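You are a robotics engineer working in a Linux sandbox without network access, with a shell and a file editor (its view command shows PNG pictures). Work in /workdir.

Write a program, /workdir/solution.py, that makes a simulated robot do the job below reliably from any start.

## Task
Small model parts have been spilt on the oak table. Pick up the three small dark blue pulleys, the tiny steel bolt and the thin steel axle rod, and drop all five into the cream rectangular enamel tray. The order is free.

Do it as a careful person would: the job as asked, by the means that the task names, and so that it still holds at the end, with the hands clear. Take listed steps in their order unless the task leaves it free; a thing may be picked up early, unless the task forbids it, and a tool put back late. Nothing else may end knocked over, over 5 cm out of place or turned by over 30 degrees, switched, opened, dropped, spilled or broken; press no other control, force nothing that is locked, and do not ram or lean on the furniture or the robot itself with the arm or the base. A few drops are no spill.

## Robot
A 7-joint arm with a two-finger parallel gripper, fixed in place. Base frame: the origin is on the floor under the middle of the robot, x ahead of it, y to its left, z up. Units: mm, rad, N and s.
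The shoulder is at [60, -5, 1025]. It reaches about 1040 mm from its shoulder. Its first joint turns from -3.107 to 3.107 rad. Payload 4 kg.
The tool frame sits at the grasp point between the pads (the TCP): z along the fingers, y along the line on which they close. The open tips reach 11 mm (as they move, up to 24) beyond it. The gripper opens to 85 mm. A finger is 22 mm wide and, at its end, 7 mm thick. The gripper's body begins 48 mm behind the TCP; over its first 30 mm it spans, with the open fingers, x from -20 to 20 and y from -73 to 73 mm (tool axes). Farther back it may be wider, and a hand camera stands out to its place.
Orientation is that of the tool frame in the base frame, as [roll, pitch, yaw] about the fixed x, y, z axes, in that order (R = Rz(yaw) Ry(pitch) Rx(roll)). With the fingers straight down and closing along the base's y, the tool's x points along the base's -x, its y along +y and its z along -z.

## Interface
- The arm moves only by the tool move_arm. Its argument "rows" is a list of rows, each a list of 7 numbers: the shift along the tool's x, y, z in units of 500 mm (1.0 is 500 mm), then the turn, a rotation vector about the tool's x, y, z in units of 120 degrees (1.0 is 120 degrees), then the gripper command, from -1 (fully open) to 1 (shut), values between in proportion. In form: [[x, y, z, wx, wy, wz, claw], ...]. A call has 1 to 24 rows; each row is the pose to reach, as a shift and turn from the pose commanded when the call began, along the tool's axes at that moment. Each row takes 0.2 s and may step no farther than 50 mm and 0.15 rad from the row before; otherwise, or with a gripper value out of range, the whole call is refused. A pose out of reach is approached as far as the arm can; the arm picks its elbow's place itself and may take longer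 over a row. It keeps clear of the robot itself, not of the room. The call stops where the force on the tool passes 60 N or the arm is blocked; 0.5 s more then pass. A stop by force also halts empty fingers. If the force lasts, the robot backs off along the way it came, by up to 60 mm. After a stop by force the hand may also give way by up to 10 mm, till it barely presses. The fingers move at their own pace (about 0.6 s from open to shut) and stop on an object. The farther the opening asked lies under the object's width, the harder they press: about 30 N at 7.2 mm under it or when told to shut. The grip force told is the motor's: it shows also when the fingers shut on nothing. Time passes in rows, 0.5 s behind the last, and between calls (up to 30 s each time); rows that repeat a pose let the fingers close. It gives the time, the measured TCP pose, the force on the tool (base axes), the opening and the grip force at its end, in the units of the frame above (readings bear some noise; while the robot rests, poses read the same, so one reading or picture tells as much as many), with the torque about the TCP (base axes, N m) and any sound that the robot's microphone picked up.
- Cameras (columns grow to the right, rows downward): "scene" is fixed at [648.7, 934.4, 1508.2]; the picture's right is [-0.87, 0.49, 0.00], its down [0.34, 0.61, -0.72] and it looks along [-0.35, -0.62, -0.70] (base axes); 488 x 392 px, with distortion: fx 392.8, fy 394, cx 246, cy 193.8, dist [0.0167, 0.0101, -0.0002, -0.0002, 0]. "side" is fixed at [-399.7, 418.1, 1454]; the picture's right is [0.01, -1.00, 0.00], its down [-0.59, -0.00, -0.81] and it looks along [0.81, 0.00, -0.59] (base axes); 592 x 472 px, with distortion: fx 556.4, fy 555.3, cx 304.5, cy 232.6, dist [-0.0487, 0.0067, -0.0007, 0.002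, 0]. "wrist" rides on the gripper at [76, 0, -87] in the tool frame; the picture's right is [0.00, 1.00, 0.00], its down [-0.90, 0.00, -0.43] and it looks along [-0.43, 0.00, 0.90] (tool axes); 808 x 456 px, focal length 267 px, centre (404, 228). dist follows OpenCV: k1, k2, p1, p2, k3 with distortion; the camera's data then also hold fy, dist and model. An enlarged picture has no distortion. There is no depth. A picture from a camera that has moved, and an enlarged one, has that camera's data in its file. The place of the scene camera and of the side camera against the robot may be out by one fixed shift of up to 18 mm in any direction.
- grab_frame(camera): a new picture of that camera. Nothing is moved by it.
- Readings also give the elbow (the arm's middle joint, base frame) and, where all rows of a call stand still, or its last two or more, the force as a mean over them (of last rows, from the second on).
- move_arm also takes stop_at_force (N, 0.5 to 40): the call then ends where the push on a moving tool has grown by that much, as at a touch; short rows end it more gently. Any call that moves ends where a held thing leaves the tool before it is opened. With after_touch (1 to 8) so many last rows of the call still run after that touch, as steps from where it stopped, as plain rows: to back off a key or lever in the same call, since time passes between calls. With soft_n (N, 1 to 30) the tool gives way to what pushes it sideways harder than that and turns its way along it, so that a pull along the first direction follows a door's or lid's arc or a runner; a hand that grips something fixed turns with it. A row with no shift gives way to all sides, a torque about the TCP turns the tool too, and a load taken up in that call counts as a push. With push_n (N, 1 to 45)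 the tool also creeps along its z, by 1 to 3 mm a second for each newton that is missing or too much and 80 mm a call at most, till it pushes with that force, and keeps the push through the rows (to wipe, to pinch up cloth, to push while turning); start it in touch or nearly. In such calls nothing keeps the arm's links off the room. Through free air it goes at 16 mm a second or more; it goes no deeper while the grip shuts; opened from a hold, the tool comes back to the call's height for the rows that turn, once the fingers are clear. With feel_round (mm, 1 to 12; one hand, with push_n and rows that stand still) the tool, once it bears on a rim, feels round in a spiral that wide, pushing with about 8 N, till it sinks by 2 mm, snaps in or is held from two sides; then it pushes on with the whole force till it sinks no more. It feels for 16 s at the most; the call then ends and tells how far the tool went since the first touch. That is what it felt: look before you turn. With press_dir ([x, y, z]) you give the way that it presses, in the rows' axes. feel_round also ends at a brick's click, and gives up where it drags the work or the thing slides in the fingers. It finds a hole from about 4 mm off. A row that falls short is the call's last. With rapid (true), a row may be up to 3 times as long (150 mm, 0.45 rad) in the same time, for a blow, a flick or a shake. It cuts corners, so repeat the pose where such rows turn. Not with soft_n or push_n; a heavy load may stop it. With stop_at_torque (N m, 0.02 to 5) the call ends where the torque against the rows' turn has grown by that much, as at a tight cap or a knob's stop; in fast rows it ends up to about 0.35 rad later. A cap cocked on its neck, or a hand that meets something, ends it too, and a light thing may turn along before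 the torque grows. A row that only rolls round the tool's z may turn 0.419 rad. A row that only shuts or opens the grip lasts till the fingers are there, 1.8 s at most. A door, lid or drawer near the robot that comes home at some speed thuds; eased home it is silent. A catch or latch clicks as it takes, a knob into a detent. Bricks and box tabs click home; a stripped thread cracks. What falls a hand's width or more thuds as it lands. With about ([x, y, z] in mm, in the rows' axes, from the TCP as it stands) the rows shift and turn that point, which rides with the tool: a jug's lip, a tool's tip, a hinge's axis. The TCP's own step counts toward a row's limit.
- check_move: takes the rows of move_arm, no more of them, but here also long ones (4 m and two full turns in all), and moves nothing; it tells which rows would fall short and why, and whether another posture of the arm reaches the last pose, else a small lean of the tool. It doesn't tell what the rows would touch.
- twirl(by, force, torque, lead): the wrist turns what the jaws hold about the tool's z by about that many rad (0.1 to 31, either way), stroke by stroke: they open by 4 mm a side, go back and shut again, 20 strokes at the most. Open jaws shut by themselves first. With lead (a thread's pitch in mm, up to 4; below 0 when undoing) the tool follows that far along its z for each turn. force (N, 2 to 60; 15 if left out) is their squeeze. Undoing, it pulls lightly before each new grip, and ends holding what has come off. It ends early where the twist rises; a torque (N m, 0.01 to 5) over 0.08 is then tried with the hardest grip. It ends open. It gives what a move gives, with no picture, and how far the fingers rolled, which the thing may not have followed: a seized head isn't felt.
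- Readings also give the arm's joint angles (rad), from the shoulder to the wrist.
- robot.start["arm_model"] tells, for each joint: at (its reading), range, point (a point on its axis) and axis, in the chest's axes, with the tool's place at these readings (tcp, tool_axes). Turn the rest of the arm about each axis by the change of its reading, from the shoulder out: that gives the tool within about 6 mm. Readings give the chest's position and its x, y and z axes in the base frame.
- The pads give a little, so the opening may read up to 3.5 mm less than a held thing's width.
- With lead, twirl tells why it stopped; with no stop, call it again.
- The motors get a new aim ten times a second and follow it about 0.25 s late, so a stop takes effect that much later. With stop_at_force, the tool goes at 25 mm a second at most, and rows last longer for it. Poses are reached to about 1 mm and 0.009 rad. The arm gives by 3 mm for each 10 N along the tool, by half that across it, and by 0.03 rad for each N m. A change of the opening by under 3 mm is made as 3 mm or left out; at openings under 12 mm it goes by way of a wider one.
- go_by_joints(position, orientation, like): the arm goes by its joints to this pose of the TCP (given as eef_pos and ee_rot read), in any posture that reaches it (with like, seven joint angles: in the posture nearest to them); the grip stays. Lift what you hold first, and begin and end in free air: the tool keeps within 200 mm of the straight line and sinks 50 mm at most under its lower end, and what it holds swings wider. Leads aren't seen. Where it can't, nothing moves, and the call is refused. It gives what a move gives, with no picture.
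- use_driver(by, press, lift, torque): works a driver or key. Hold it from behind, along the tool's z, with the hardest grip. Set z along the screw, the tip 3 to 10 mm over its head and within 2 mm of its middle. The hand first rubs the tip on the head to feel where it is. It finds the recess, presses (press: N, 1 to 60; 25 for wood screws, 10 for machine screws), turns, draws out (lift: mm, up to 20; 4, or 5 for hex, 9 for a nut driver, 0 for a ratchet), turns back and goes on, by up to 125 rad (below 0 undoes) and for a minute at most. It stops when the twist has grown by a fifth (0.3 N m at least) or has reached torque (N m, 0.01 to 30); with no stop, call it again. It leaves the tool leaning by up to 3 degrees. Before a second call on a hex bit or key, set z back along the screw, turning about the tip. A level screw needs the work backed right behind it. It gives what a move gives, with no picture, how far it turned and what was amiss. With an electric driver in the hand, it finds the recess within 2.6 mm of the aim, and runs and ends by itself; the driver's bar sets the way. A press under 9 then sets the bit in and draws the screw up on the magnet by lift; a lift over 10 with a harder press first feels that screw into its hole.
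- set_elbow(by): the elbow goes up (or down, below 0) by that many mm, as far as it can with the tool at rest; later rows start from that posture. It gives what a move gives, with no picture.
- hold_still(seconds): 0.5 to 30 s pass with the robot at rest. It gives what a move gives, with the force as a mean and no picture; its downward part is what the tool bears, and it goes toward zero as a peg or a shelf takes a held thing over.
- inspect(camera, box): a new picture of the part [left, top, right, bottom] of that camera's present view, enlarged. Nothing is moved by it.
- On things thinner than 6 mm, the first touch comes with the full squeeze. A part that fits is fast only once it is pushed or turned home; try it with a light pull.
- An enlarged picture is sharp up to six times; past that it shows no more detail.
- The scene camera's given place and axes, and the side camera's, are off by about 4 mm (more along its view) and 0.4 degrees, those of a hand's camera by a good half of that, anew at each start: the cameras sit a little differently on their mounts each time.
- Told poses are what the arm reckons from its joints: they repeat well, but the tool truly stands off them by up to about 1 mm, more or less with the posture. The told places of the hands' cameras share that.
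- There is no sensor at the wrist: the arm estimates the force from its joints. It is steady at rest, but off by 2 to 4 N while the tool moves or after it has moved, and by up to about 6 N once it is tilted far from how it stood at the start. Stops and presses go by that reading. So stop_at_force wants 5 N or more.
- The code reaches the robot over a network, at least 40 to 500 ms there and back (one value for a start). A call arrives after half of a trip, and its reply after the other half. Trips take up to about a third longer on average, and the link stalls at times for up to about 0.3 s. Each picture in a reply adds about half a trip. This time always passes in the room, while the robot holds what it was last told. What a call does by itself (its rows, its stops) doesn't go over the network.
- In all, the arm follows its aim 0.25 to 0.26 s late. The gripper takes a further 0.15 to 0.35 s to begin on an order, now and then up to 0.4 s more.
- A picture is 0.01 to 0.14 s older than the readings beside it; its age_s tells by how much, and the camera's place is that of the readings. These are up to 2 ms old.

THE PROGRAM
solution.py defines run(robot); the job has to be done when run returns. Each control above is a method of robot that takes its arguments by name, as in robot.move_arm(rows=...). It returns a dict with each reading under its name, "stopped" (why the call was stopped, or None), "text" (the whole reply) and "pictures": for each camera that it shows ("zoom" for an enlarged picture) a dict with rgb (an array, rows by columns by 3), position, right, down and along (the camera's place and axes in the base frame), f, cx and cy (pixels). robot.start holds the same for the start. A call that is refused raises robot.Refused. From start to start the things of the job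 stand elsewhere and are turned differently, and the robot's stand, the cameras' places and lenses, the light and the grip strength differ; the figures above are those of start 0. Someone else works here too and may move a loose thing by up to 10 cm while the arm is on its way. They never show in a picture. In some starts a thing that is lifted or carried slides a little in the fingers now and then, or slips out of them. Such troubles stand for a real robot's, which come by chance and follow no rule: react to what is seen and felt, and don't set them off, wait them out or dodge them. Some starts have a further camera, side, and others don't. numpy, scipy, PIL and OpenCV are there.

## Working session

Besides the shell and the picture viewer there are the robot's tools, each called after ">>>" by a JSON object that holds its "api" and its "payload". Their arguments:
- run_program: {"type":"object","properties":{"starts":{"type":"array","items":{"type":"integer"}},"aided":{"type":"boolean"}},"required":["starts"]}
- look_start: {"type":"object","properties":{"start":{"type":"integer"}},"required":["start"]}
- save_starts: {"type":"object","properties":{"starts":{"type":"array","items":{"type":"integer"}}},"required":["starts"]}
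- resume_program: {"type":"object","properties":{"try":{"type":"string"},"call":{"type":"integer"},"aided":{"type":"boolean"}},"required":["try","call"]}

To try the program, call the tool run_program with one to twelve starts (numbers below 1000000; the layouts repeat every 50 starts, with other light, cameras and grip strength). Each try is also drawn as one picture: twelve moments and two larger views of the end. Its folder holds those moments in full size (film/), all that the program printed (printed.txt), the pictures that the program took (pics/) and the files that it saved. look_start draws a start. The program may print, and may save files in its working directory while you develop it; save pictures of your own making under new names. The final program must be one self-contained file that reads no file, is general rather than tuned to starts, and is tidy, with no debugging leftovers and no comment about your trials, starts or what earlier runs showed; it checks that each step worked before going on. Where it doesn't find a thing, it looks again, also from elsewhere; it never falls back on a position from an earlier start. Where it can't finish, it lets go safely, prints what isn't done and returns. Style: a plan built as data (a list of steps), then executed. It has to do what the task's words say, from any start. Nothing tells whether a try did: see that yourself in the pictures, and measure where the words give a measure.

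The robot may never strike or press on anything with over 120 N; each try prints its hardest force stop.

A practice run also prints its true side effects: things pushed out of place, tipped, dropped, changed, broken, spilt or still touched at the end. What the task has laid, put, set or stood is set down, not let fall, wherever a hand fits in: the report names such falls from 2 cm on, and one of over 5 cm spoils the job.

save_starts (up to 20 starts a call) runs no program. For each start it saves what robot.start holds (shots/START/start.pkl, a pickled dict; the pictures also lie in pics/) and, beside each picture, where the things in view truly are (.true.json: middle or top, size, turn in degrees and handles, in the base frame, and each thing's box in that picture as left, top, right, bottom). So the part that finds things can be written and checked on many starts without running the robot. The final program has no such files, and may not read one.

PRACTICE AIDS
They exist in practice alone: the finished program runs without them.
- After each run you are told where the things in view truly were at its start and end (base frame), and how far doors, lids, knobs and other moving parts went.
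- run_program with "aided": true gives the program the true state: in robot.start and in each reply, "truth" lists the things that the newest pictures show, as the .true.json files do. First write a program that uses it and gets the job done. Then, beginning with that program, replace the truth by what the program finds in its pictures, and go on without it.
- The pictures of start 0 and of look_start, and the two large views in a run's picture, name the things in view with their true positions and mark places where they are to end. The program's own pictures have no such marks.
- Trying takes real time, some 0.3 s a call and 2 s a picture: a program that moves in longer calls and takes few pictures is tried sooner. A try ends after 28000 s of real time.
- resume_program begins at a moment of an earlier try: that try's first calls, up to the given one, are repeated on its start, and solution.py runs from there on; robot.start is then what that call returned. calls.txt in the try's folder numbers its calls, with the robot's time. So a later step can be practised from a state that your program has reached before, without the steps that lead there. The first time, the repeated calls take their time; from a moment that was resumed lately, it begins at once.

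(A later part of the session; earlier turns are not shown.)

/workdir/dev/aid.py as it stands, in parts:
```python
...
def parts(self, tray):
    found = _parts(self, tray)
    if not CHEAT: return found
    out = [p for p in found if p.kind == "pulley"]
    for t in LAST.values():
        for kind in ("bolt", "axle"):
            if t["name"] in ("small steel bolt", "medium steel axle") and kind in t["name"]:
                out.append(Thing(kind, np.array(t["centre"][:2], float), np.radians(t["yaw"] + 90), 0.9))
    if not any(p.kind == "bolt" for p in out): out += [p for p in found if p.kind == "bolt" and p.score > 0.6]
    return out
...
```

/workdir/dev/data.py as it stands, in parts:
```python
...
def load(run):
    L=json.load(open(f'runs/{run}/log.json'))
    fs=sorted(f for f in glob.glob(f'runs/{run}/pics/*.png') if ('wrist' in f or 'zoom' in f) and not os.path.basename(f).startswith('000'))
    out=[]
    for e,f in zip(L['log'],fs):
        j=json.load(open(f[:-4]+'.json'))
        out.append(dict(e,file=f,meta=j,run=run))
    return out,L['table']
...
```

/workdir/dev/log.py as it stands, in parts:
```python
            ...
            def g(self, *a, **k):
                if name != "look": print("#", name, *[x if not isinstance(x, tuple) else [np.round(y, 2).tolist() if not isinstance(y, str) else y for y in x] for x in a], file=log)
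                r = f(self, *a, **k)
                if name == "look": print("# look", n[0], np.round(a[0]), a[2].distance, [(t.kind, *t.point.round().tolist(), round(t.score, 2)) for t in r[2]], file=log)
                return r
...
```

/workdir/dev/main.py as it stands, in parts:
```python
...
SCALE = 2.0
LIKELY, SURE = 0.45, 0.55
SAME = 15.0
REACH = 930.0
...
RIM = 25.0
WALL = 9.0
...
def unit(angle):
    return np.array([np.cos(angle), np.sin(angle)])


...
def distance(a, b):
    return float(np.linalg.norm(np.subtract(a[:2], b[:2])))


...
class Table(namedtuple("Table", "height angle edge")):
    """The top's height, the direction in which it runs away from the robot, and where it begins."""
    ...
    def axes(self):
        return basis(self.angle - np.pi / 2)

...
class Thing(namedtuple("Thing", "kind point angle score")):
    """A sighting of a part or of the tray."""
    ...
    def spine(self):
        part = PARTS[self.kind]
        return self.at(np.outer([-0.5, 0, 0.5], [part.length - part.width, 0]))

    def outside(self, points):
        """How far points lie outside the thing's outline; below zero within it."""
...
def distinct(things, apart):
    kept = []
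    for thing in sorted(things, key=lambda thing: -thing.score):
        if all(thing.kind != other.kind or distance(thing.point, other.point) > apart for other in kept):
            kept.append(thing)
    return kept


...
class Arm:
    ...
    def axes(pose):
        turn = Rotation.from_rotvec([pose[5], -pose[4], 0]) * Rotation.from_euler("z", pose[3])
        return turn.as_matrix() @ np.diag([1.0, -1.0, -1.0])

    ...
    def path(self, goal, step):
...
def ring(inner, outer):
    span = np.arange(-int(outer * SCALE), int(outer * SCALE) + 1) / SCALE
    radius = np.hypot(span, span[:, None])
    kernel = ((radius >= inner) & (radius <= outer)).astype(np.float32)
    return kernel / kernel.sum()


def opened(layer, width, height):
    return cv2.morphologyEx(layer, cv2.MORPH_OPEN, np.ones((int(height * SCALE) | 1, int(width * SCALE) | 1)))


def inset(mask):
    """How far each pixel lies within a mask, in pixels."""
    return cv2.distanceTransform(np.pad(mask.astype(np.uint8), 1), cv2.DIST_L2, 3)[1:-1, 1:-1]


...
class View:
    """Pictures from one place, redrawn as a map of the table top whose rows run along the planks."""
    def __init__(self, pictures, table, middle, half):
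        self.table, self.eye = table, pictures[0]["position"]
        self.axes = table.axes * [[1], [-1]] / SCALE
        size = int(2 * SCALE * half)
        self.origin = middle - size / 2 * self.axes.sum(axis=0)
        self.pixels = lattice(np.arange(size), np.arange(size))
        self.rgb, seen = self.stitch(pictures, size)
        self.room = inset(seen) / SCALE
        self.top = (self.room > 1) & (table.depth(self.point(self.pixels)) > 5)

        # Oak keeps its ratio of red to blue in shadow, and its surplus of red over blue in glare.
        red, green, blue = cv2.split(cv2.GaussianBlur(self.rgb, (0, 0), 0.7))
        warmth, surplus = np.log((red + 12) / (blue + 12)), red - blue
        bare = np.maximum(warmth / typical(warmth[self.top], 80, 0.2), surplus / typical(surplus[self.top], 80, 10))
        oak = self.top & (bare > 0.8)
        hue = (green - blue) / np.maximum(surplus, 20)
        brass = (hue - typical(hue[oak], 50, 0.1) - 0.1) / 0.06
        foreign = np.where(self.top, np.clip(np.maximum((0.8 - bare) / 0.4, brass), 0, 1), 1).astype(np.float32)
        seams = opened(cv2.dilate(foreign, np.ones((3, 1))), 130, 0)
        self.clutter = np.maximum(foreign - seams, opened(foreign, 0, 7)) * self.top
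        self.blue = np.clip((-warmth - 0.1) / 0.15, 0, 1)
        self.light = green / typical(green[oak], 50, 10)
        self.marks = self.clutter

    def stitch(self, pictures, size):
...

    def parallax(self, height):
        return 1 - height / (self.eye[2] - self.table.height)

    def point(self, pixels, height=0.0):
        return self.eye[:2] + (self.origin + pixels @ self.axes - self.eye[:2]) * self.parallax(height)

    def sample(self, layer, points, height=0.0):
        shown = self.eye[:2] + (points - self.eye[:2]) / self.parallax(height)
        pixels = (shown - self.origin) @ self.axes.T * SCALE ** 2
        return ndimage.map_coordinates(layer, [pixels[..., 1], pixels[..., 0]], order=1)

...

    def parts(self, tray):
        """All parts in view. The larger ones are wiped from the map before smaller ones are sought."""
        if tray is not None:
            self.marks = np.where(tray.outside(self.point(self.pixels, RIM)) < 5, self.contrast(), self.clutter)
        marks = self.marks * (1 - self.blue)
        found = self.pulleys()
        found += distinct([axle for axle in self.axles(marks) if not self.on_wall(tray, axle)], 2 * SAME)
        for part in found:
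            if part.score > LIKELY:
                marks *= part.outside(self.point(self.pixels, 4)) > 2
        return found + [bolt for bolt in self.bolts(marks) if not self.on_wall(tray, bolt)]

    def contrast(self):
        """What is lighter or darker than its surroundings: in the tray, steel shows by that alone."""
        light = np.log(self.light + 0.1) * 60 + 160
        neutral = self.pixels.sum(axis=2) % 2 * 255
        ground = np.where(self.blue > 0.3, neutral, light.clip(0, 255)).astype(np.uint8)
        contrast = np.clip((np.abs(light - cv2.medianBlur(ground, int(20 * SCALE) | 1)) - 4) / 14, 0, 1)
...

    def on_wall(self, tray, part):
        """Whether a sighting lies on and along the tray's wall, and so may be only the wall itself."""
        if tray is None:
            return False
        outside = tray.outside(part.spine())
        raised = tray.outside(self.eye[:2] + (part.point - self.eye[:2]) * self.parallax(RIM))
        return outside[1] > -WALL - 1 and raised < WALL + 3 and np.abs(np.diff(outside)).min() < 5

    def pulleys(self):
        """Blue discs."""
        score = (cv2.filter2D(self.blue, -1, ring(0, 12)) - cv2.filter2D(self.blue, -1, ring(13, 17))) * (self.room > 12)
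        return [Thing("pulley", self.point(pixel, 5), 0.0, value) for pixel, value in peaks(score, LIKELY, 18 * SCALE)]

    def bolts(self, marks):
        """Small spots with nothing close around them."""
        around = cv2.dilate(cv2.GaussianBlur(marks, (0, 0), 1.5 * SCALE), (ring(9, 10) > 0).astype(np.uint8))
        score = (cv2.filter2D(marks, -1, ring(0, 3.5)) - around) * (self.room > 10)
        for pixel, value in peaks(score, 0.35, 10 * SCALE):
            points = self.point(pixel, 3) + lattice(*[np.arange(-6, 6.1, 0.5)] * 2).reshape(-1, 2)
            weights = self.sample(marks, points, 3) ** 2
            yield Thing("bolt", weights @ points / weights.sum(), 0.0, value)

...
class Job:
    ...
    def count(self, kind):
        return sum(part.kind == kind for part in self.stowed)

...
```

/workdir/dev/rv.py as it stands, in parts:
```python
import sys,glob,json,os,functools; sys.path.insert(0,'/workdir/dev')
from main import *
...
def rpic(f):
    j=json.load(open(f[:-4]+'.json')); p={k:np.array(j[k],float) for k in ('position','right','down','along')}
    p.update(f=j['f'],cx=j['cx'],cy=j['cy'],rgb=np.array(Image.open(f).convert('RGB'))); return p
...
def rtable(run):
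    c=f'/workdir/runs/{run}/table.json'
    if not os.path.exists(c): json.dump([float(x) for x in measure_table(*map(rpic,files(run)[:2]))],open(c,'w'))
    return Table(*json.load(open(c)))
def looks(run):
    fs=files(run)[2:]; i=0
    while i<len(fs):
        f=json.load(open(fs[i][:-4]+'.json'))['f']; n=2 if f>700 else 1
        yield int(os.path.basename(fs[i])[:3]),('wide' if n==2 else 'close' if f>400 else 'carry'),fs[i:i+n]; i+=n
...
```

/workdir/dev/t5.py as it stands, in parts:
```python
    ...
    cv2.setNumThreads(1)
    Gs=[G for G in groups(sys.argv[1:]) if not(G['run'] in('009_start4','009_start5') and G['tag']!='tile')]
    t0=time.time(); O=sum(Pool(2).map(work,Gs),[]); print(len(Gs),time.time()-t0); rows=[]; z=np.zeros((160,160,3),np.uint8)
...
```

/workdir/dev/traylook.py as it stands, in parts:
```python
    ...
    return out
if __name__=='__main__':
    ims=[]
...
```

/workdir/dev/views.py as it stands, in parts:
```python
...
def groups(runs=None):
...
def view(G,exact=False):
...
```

View /workdir/v/a.png

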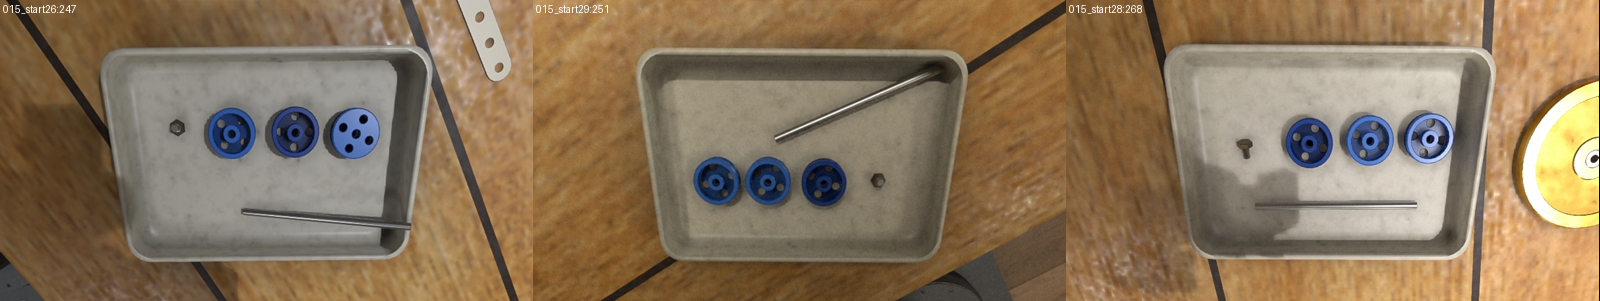

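```bash
cd /workdir && cat > dev/sets.py <<'E'
# all labelled looks: (name, maker of the View, truth list, tray hint)
import sys,json,glob,os; sys.path.insert(0,'/workdir/dev')
import numpy as np, main, rv, views
from main import *
def items(prefixes=None):
    out=[]
    for G in views.groups():
        if G['tag'].startswith('carry') or (G['run'] in('009_start4','009_start5') and G['tag']!='tile'): continue
        out.append(('old',G['id'].replace('_start','_')[1:],G))
    for f in sorted(glob.glob('/workdir/runs/*/looks.json')):
        run=f.split('/')[-2]; L=json.load(open(f)); K=[l for l in rv.looks(run) if l[1]!='carry']; seen=set()
        for l,(n,tag,fs) in zip(L,K):
            key=(tuple(np.round(np.array(l['point'])/6)),tag,str(sorted(t['centre'] for t in l['truth'] if 'steel' in t['name'] and t['name'][:3] in('sma','med'))))
            if key in seen: continue
            seen.add(key); out.append(('new',f"{run.replace('_start','_')[1:]}/{n}",dict(l,fs=fs)))
    return [o for o in out if not prefixes or any(o[1].startswith(p) for p in prefixes)]
def make(item):
    k,name,G=item
    if k=='old':
        v=views.view(G); tr=[t for t in G['truth'] if 'tray' in t['name']]
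        hint=Thing('tray',np.array(tr[0]['centre'][:2]),np.radians(tr[0]['yaw']),1) if tr else None
    else:
        v=View([rv.rpic(f) for f in G['fs']],Table(*G['table']),np.array(G['point']),G['half'])
        hint=Thing('tray',np.array(G['tray'][:2]),G['tray'][2],1) if G['tray'] else None
    trays=v.trays()
    return v,(trays[0] if trays and trays[0].score>LIKELY else hint),G['truth']
E
cat > dev/t7.py <<'E'
from sets import *
from PIL import Image
from multiprocessing import Pool
NAMES=dict(bolt='small steel bolt',axle='medium steel axle'); RR=dict(bolt=40,axle=130)
def crop(v,p,txt,R):
    x,y=((v.eye[:2]+(p-v.eye[:2])/v.parallax(3)-v.origin)@v.axes.T*4).round().astype(int)
    f=lambda a: cv2.resize(cv2.getRectSubPix(a.clip(0,255).astype(np.uint8),(2*R,2*R),(float(x),float(y))),(130,130),interpolation=cv2.INTER_CUBIC)
    im=f(v.rgb)
    for i,s in enumerate(txt): cv2.putText(im,s,(1,10+12*i),0,0.4,(255,255,255))
    return np.vstack([im,f(np.dstack([v.marks*255]*3))])
def work(item):
    v,tray,truth=make(item); found=v.parts(tray); out=[]; lens='W' if len(v.rgb)>800 else 'C'
    for kind in RR:
        ts=[k for k in truth if k['name']==NAMES[kind]]
        for k in ts:
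            c=np.array(k['centre'][:2]); m=[f for f in found if f.kind==kind and distance(f.point,c)<(8 if kind=='bolt' else 15)]
            pts=[c] if kind!='axle' else [c+s*45*unit(np.radians(k['yaw']+90)) for s in (-1,1)]
            found=[f for f in found if not any(f is x for x in m)]
            if all(v.sample(v.room,np.array(pts))>13) and k['centre'][2]<790:
                s=max([x.score for x in m],default=0); out.append((kind,'T',s,crop(v,c,[item[1]+lens,'T %.2f'%s],RR[kind]),lens))
    for f in found:
        if f.kind in RR and distance(f.point,[60,0])<REACH: out.append((f.kind,'F',-f.score,crop(v,f.point,[item[1]+lens,'F %.2f'%f.score],RR[f.kind]),lens))
    return out
if __name__=='__main__':
    cv2.setNumThreads(1); I=items(sys.argv[1:]); O=sum(Pool(2).map(work,I,4),[]); print(len(I)); rows=[]; z=np.zeros((260,130,3),np.uint8)
    for kind in RR:
        for tf in 'TF':
            L=sorted([o for o in O if o[:2]==(kind,tf)],key=lambda o:o[2])
            print(kind,tf,len(L),' '.join('%s%d'%(o[4],abs(o[2])*100) for o in L[:28])); rows.append(np.hstack(([o[3] for o in L[:12]]+[z]*12)[:12]))
    Image.fromarray(np.vstack(rows)).save('/workdir/v/a.png')
E
time python3 dev/t7.py 15_; nproc
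```

```text
135
bolt T 68 C0 C0 C0 C0 C0 C0 C0 C0 C0 C47 C52 C57 C57 C66 C67 C69 C72 C72 W74 C74 C74 C74 C74 W74 C74 C75 C77 C77
bolt F 17 C74 C73 C51 W45 W45 C45 C44 C44 W43 W39 W39 W39 W38 W38 C37 W35 C35
axle T 36 C0 C0 C57 C59 C59 C62 W63 C64 C66 C66 C71 C72 C72 C73 C75 W76 W76 C77 W78 C78 C82 C84 C84 C86 W86 W86 C87 C87
axle F 6 C44 C36 W32 C32 C30 W30
2
real	1m6.818s
user	2m6.331s
sys	0m2.755s
```

View /workdir/v/a.png

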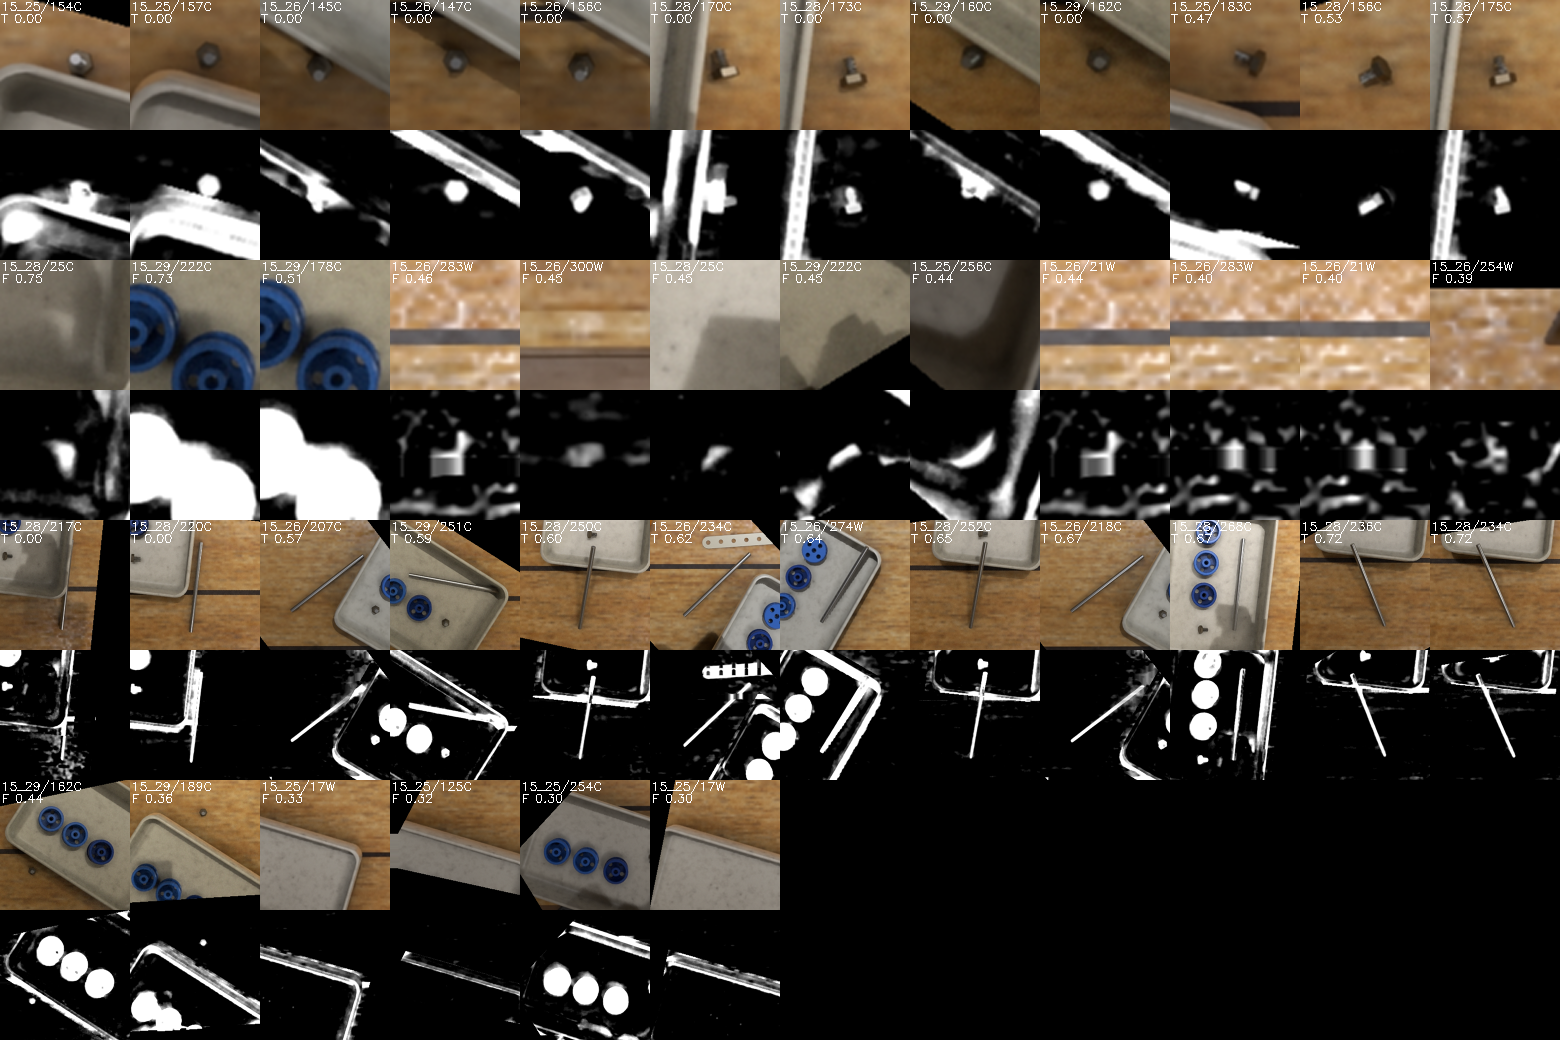

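```bash
cd /workdir && cp dev/main.py dev/main_v2.py && python3 - <<'E'
s=open('dev/main.py').read()
def rep(a,b):
    global s
    assert s.count(a)==1,a
    s=s.replace(a,b)
a=s.index('    def parts(self, tray):'); b=s.index('    def on_wall(self, tray, part):')
s=s[:a]+'''    def parts(self, tray):
        """All parts in view. Steel shows by being dark, or by not being oak."""
        pulleys = self.pulleys()
        free = np.ones_like(self.top)
        for pulley in pulleys:
            free &= pulley.outside(self.point(self.pixels, 4)) > 2
        away = 1 if tray is None else tray.outside(self.point(self.pixels, 10)) > 15
        dark = -np.log(self.light + 0.05) / 0.45
        dark = cv2.morphologyEx(np.where(self.top, dark, dark[self.top].max(initial=0)), cv2.MORPH_CLOSE, np.ones((3, 3)))
        lines = np.maximum(thin(self.clutter), thin(np.where(self.blue > 0.3, -1, dark)) * (self.blue < 0.3))
        lines = np.maximum(lines - opened(cv2.dilate(lines, np.ones((3, 1))), 110, 0), self.clutter * away)
        spots = np.maximum(specks(self.clutter * free), specks(np.where(free, dark, -1))) * free
        self.marks = np.maximum(lines, spots) if DEBUG == 0 else lines if DEBUG == 1 else spots
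        axles = distinct([axle for axle in self.axles(lines) if not self.on_wall(tray, axle)], 2 * SAME)
        return pulleys + axles + list(self.bolts(spots, np.maximum(spots, self.clutter * away * free)))

'''+s[b:]
rep('''    def bolts(self, marks):''','''    def bolts(self, marks, others):''')
rep('cv2.GaussianBlur(marks, (0, 0), 1.5 * SCALE)','cv2.GaussianBlur(others, (0, 0), 1.5 * SCALE)')
rep('''def inset(mask):''','''DEBUG = 0


def thin(layer):
    """What stands out from a layer in things too narrow for a small disc."""
    return np.minimum(cv2.morphologyEx(layer, cv2.MORPH_TOPHAT, (ring(0, 3.5) > 0).astype(np.uint8)), 1)


def specks(layer):
    """What stands out from a layer in things too short for a stroke in any direction."""
    half, ground = int(7.5 * SCALE), -np.inf
    for angle in np.radians(np.arange(0, 180, 15)):
        end = np.round(half * unit(angle)).astype(int)
        stroke = cv2.line(np.zeros((2 * half + 1,) * 2, np.uint8), (half - end).tolist(), (half + end).tolist(), 1)
        ground = np.maximum(ground, cv2.morphologyEx(layer, cv2.MORPH_OPEN, stroke & stroke[::-1, ::-1]))
    return np.clip(layer - ground, 0, 1)


def inset(mask):''')
open('dev/main.py','w').write(s)
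E
time python3 dev/t7.py 15_
```

```text
135
bolt T 68 C57 C57 C65 C70 C70 C74 C74 C75 C76 C78 C81 C82 C83 W83 C86 C87 W87 C88 C88 C88 C88 C89 W89 C89 C89 C89 C90 C90
bolt F 83 C91 C90 C90 C90 C90 C89 C89 C89 C88 C88 C87 C87 C86 C86 C78 C78 W78 C77 C76 C75 W75 C75 C75 C74 C74 C74 C73 C73
axle T 36 C0 C0 C39 C44 W44 C47 C48 C51 C53 C54 C58 C63 C66 C67 W68 C69 C69 C69 C70 C72 C72 W72 C75 C77 C77 W77 W79 C80
axle F 35 W95 C90 W78 C74 C74 C71 W71 W71 C71 C69 C68 C68 C68 C67 C67 W65 C60 C58 C53 C53 C50 C50 C49 C48 C48 C48 C47 C39
real	1m18.113s
user	2m27.786s
sys	0m2.983s
```

View /workdir/v/a.png

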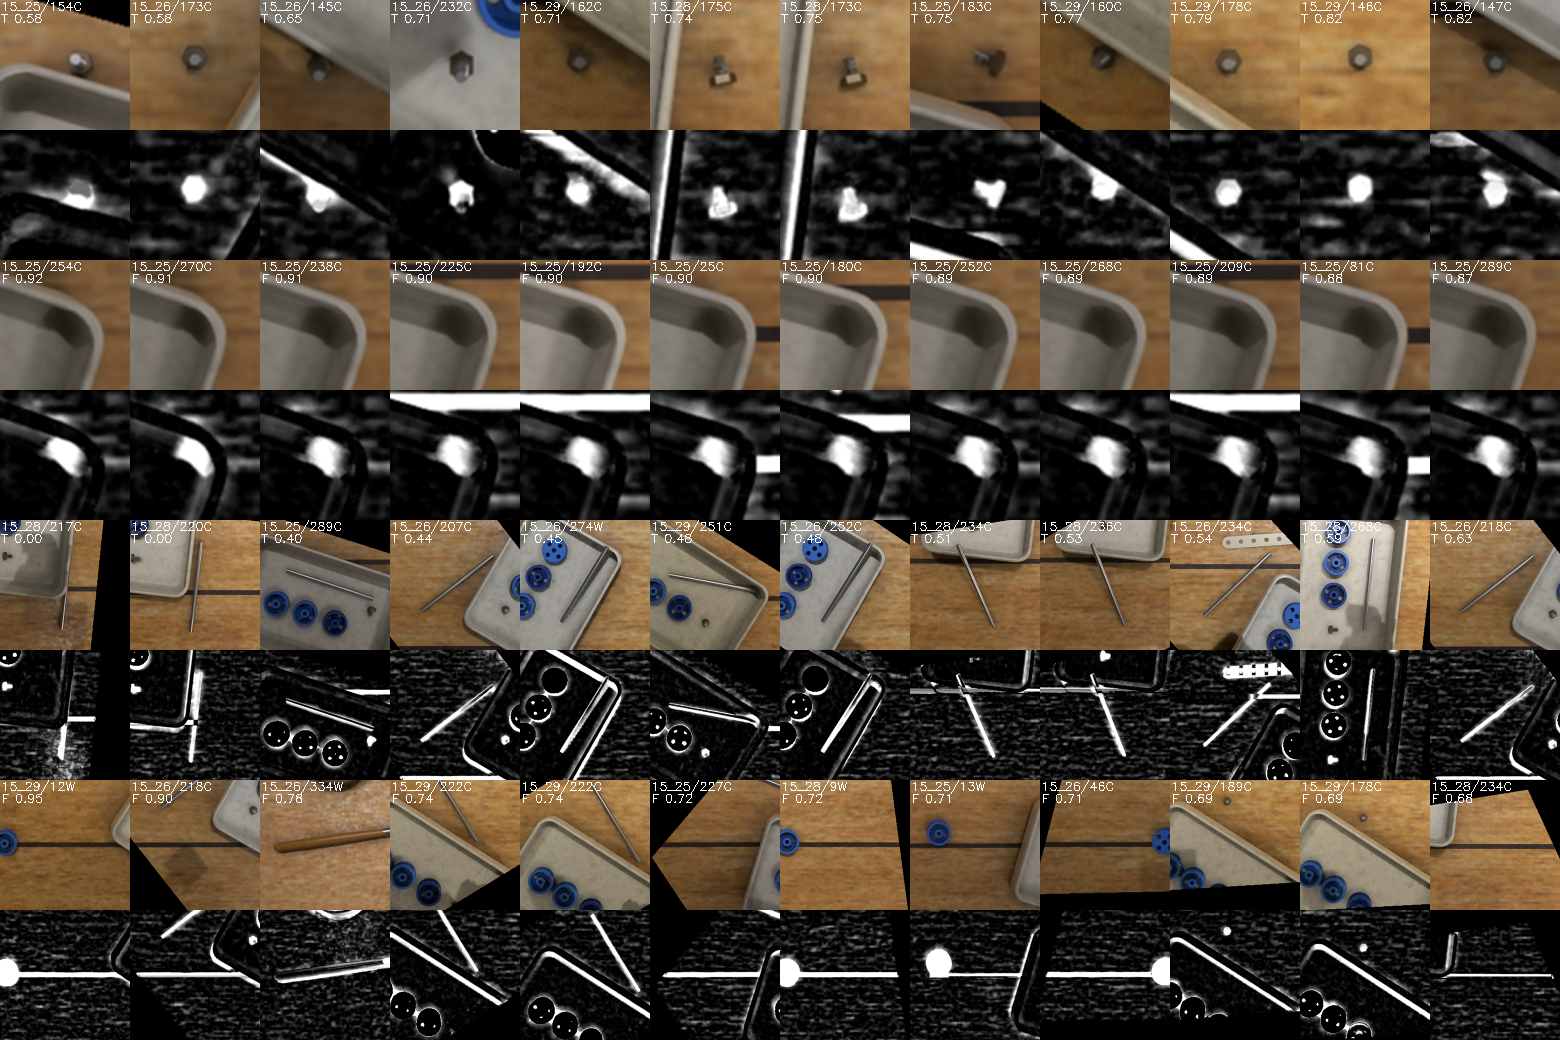

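```bash
cd /workdir && python3 - <<'E'
s=open('dev/main.py').read()
def rep(a,b):
    global s
    assert s.count(a)==1,a
    s=s.replace(a,b)
a=s.index('    def parts(self, tray):'); b=s.index('    def pulleys(self):')
s=s[:a]+'''    def parts(self, tray):
        """All parts in view. Steel shows by not being oak or, where it mirrors oak or enamel, by its brightness."""
        rim = np.inf if tray is None else tray.outside(self.point(self.pixels, RIM))
        pulleys, free = self.pulleys(), self.top.copy()
        for pulley in pulleys:
            free &= pulley.outside(self.point(self.pixels, 4)) > 2
        others = self.clutter * (rim > 20)
        dark = -np.log(self.light + 0.05)

        darker, lighter = (np.clip(thin(np.where(self.blue > 0.3, -5, sign * dark)) / 0.25 - 0.3, 0, 1) for sign in (1, -1))
        outer = thin(self.unseamed(np.maximum(self.foreign, darker * (rim < 70))))
        inner = closed(np.maximum(darker * (rim < 0), lighter * (rim < -5)))
        lines = np.maximum(np.maximum(outer, inner), others) * (1 - self.blue) * self.top
        axles = distinct([axle for axle in self.axles(lines) if not self.on_wall(tray, axle)], 2 * SAME)

        spots = np.maximum(specks(self.clutter * free), specks(np.where(free, closed(dark) / 0.45, -5))) * free
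        bolts = [bolt for bolt in self.bolts(spots, others * free) if not self.on_wall(tray, bolt)]
        self.marks = np.maximum(lines, spots) if DEBUG == 0 else lines if DEBUG == 1 else spots
        return pulleys + axles + bolts

    def on_wall(self, tray, part):
        """Whether a sighting lies on and along the tray's wall, and so may be only the wall's shading."""
        if tray is None:
            return False
        outside = tray.outside(part.spine())
        raised = tray.outside(self.eye[:2] + (part.point - self.eye[:2]) * self.parallax(RIM))
        return outside[1] > -WALL - 2 and min(raised, outside[1]) < 0 and np.abs(np.diff(outside)).min() < 5

'''+s[b:]
rep('cv2.GaussianBlur(others, (0, 0), 1.5 * SCALE)','cv2.GaussianBlur(np.maximum(marks, others), (0, 0), 1.5 * SCALE)')
rep('''        foreign = np.where(self.top, np.clip(np.maximum((0.8 - bare) / 0.4, brass), 0, 1), 1).astype(np.float32)
        seams = opened(cv2.dilate(foreign, np.ones((3, 1))), 130, 0)
        self.clutter = np.maximum(foreign - seams, opened(foreign, 0, 7)) * self.top
''','''        self.foreign = np.where(self.top, np.clip(np.maximum((0.8 - bare) / 0.4, brass), 0, 1), 1).astype(np.float32)
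        self.clutter = self.unseamed(self.foreign)
''')
rep('''    def parallax(self, height):''','''    def unseamed(self, layer):
        seams = opened(cv2.dilate(layer, np.ones((3, 1))), 130, 0)
        return np.maximum(layer - seams, opened(layer, 0, 7)) * self.top

    def parallax(self, height):''')
rep('''def thin(layer):''','''def closed(layer):
    return cv2.morphologyEx(layer, cv2.MORPH_CLOSE, np.ones((3, 3)))


def thin(layer):''')
open('dev/main.py','w').write(s)
E
time python3 dev/t7.py 15_
```

```text
135
bolt T 68 C57 C65 C70 C70 C72 C74 C74 C75 C76 C78 C81 C82 C83 W83 C86 C87 W87 C88 C88 C88 C88 C89 W89 C89 C89 C89 C90 C90
bolt F 16 C68 C65 C64 C55 C47 C45 C45 C43 C41 W40 C38 W38 C37 C37 C37 W36
axle T 36 C0 C0 C43 C44 C47 C49 C59 C63 C64 C66 W70 C71 C71 C73 C73 C74 C75 C75 W76 W76 C79 C81 C82 C83 C83 C84 C84 C84
axle F 22 C84 C82 C77 C73 C73 C73 C71 C69 C69 C61 C60 C59 C54 C49 C46 C42 C40 C40 C40 W36 C34 W33
real	1m20.648s
user	2m33.915s
sys	0m2.963s
```

View /workdir/v/a.png

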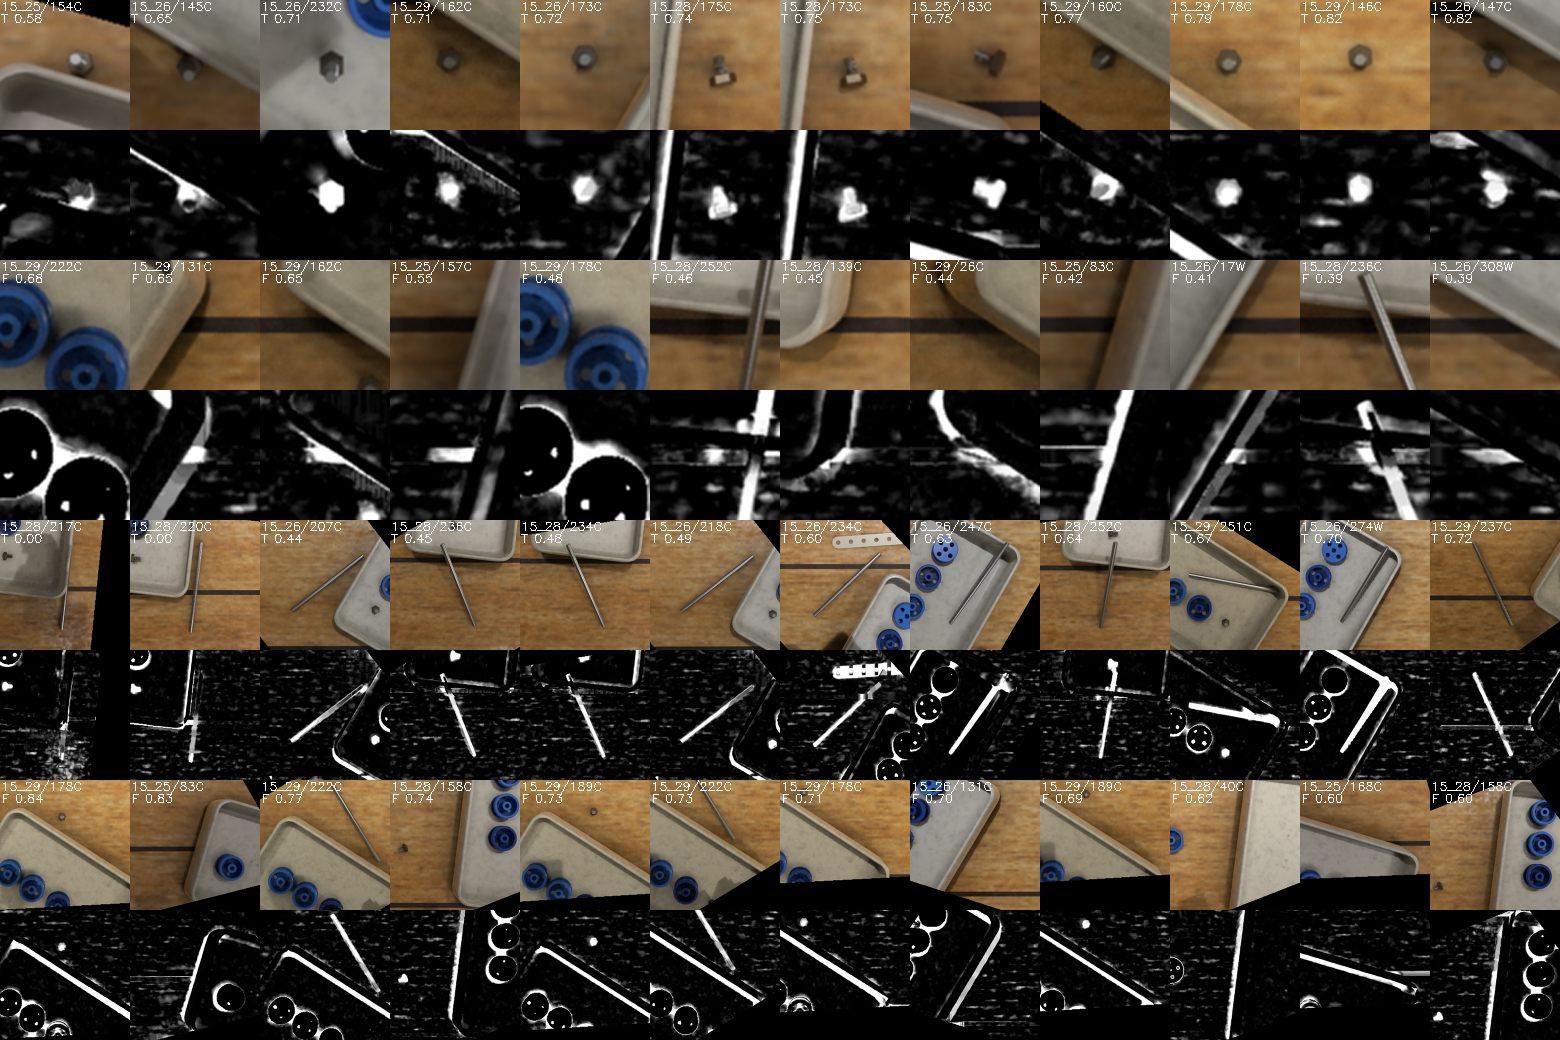

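```bash
cd /workdir && python3 - <<'E'
s=open('dev/main.py').read()
def rep(a,b):
    global s
    assert s.count(a)==1,a
    s=s.replace(a,b)
a=s.index('    def parts(self, tray):'); b=s.index('    def pulleys(self):')
s=s[:a]+'''    def parts(self, tray):
        """All parts in view. Steel shows by not being oak or, where it mirrors oak or enamel, by its brightness."""
        rim = np.inf if tray is None else np.minimum(*(tray.outside(self.point(self.pixels, z)) for z in (0, RIM)))
        pulleys, free = self.pulleys(), self.top.copy()
        for pulley in pulleys:
            free &= pulley.outside(self.point(self.pixels, 4)) > 2

        darker, lighter = (np.clip(thin(np.where(self.blue > 0.3, -9, sign * self.dark)) / 0.25 - 0.4, 0, 1)
                           for sign in (1, -1))
        outer = self.unseamed(np.maximum(self.foreign, darker * (rim < 70)))
        inner = closed(np.maximum(darker, lighter * (rim < -WALL)))
        lines = np.where(rim > 2, outer, inner) * (1 - self.blue) * self.top
        axles = distinct([axle for axle in self.axles(lines) if not self.on_wall(tray, axle, 6)], 2 * SAME)

        dark = specks(np.where(free, closed(self.dark) / 0.65, -20)) * (self.foreign - self.clutter < 0.5)
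        spots = np.maximum(specks(self.clutter * free), dark) * free
        bolts = [bolt for bolt in self.bolts(spots, self.clutter * free * (rim > 8)) if not self.on_wall(tray, bolt, 0)]
        self.marks = np.maximum(lines, spots) if DEBUG == 0 else lines if DEBUG == 1 else spots
        return pulleys + axles + bolts

    def on_wall(self, tray, part, margin):
        """Whether a sighting lies on and along the tray's wall, and so may be only the wall's shading."""
        if tray is None:
            return False
        outside = tray.outside(part.spine())
        raised = tray.outside(self.eye[:2] + (part.point - self.eye[:2]) * self.parallax(RIM))
        inner, outer = sorted([raised, outside[1]])
        return outer > -WALL - 1 and inner < margin and np.abs(np.diff(outside)).min() < 5

'''+s[b:]
rep('''        self.marks = self.clutter
''','''        self.dark = -np.log(red + 8)
        self.marks = self.clutter
''')
open('dev/main.py','w').write(s)
E
time python3 dev/t7.py
```

```text
295
bolt T 116 C0 W42 C54 C55 C60 C60 C60 C61 C65 C67 C69 C71 C71 C71 C72 C73 C77 C78 W78 C79 C80 C80 C80 C81 C81 C81 C82 C82
bolt F 11 C54 C41 W41 C40 W38 W38 W38 C37 C36 C36 W35
axle T 71 C0 C0 C54 C57 C63 C65 W66 W67 C67 C68 C68 C70 C71 C72 C72 C73 W73 C73 W74 W74 C75 W76 C76 W76 W76 C77 C79 W79
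axle F 3 C39 W30 C30
real	3m21.105s
user	6m25.843s
sys	0m6.282s
```

View /workdir/v/a.png

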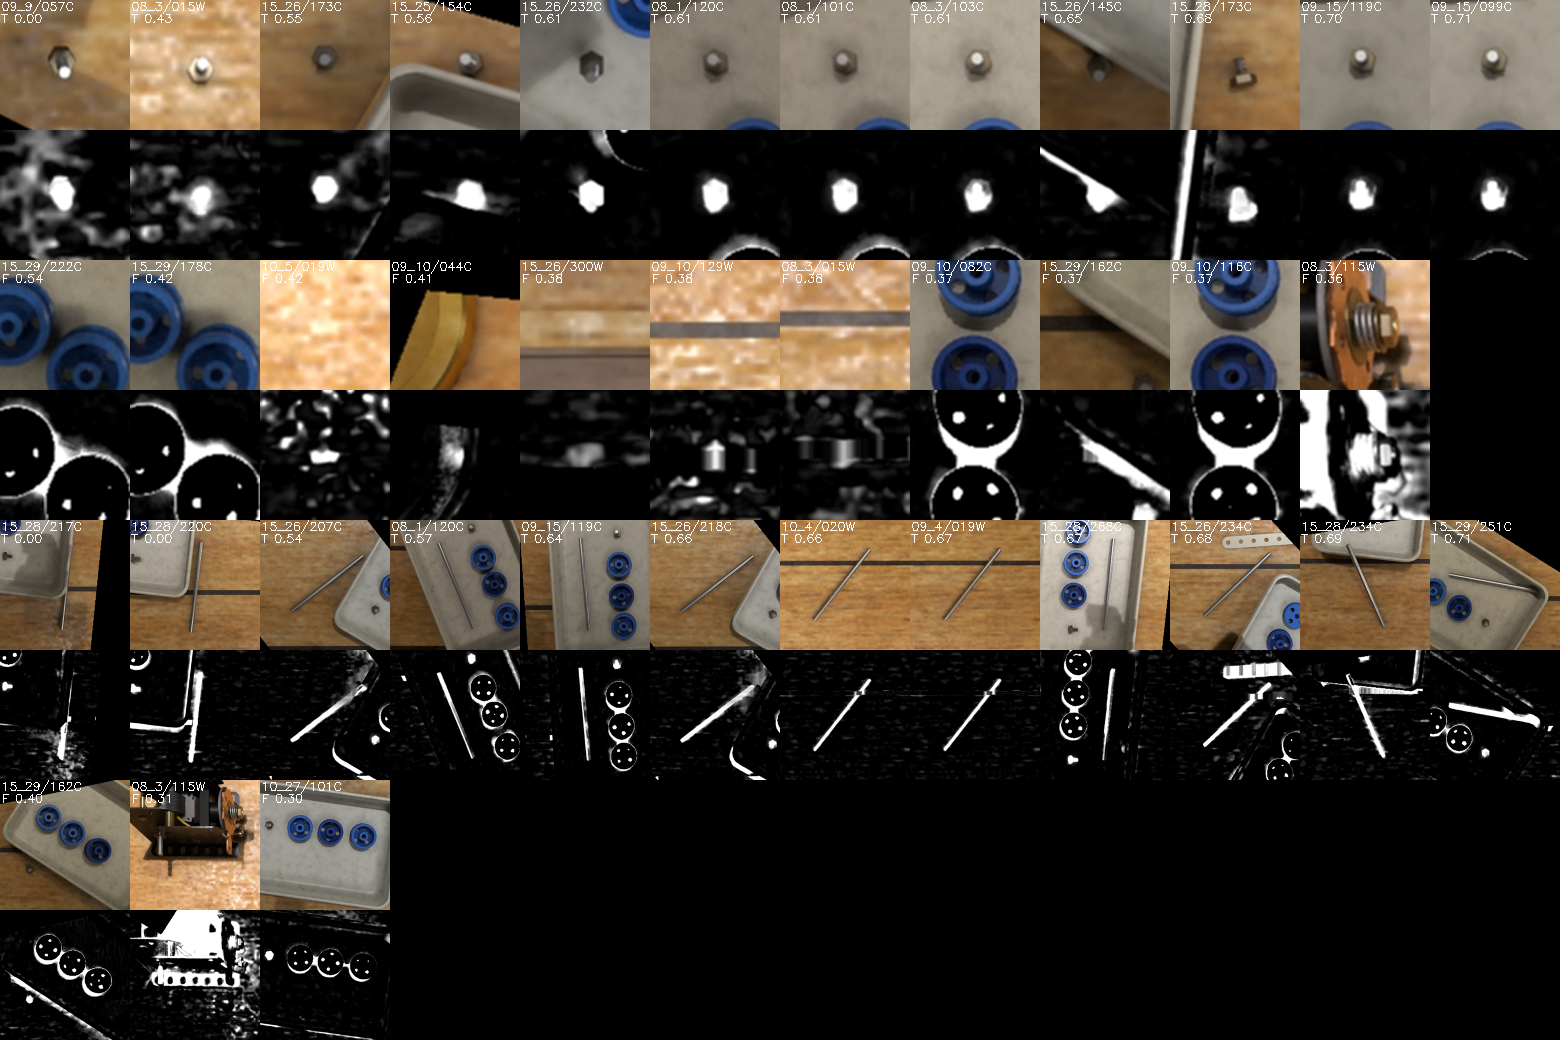

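```bash
cd /workdir && python3 - <<'E'
s=open('dev/main.py').read()
def rep(a,b):
    global s
    assert s.count(a)==1,a
    s=s.replace(a,b)
rep('''        dark = specks(np.where(free, closed(self.dark) / 0.65, -20)) * (self.foreign - self.clutter < 0.5)
        spots = np.maximum(specks(self.clutter * free), dark) * free
        bolts = [bolt for bolt in self.bolts(spots, self.clutter * free * (rim > 8)) if not self.on_wall(tray, bolt, 0)]
''','''        dark = specks(np.where(free, closed(self.dark, 5) / 0.6, -20)) * (self.foreign - self.clutter < 0.5)
        spots = np.maximum(np.where(rim > 10, self.clutter, specks(self.clutter * free)), dark) * free
        bolts = [bolt for bolt in self.bolts(spots) if not self.on_wall(tray, bolt, 0)]
''')
rep('def bolts(self, marks, others):','def bolts(self, marks):')
rep('np.maximum(marks, others), (0, 0)','marks, (0, 0)')
rep('''def closed(layer):
    return cv2.morphologyEx(layer, cv2.MORPH_CLOSE, np.ones((3, 3)))''','''def closed(layer, size):
    return cv2.morphologyEx(layer, cv2.MORPH_CLOSE, np.ones((size, size)))''')
rep('lighter * (rim < -WALL)))','lighter * (rim < -WALL)), 3)')
rep('self.point(self.pixels, 4)) > 2','self.point(self.pixels, 4)) > 3')
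rep('on_wall(tray, axle, 6)','on_wall(tray, axle, 4)')
open('dev/main.py','w').write(s)

# label the unaided runs' late looks by hand-entered end positions
s=open('dev/sets.py').read()
s=s.replace("    return [o for o in out if","""    T=lambda b,a,yaw:[dict(name='small steel bolt',centre=b),dict(name='medium steel axle',centre=a,yaw=yaw)]
    for run,first,truth,tray in [('014_start21',161,T([398,492,767],[352,514,779],-132),[423,451,-43]),('014_start22',237,T([474,418,763],[482,386,777],-67),[489,335,-132]),
        ('014_start23',193,T([536,380,764],[621,363,781],-58),[588,336,15]),('014_start19',240,T([531,312,764],[511,227,766],71),[518,248,160]),('012_start7',209,T([320,477,768],[372,468,766],3),[350,467,-87])]:
        t=rv.rtable(run)._replace(height=759.5); seen=set()
        for n,tag,fs in rv.looks(run):
            if n<first or tag=='carry': continue
            p=rv.rpic(fs[0]); g=p['along']*0.946-p['down']*0.324
            if tag=='wide': g=g+rv.rpic(fs[1])['along']-0.324*0*p['down']; g=p['along']+rv.rpic(fs[1])['along']
            else: g=p['along']
            c=(p['position']+g*(t.height-p['position'][2])/g[2])[:2]; key=(tag,*np.round(c/25))
            if key in seen: continue
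            seen.add(key); out.append(('new',f"{run.replace('_start','_')[1:]}/{n}",dict(fs=fs,table=list(t),point=c,half=260 if tag=='wide' else 165,tray=[*tray[:2],np.radians(tray[2])],truth=truth)))
    return [o for o in out if""")
s=s.replace("    trays=v.trays()\n","""    import pickle; c='/tmp/tr_'+name.replace('/','_')+'.pkl'
    if not os.path.exists(c): pickle.dump([tuple(t) for t in v.trays()],open(c,'wb'))
    trays=[Thing(*t) for t in pickle.load(open(c,'rb'))]
""")
open('dev/sets.py','w').write(s)
E
time python3 dev/t7.py
```

```text
376
bolt T 146 C38 C44 C47 W57 C57 C60 C60 W63 C64 W65 C65 C67 C68 C69 C70 C70 W70 C70 C70 C71 C73 C73 C74 C74 C75 C75 C77 W77
bolt F 38 C67 C61 W59 C59 W58 W56 W51 C50 W49 C49 W47 W46 W44 C44 W42 W41 W41 W41 W40 C40 W39 W39 W39 W39 C39 W38 W38 W38
axle T 94 C0 W0 W0 W44 W51 W52 C54 C56 C56 C57 C57 C58 W59 C61 C61 W61 C63 C63 C63 C64 C65 W66 C67 W67 C67 C68 W68 C68
axle F 13 C91 C72 W58 C39 C36 C35 C33 C32 W32 W31 W30 W30 C30
real	4m42.376s
user	8m51.810s
sys	0m10.652s
```

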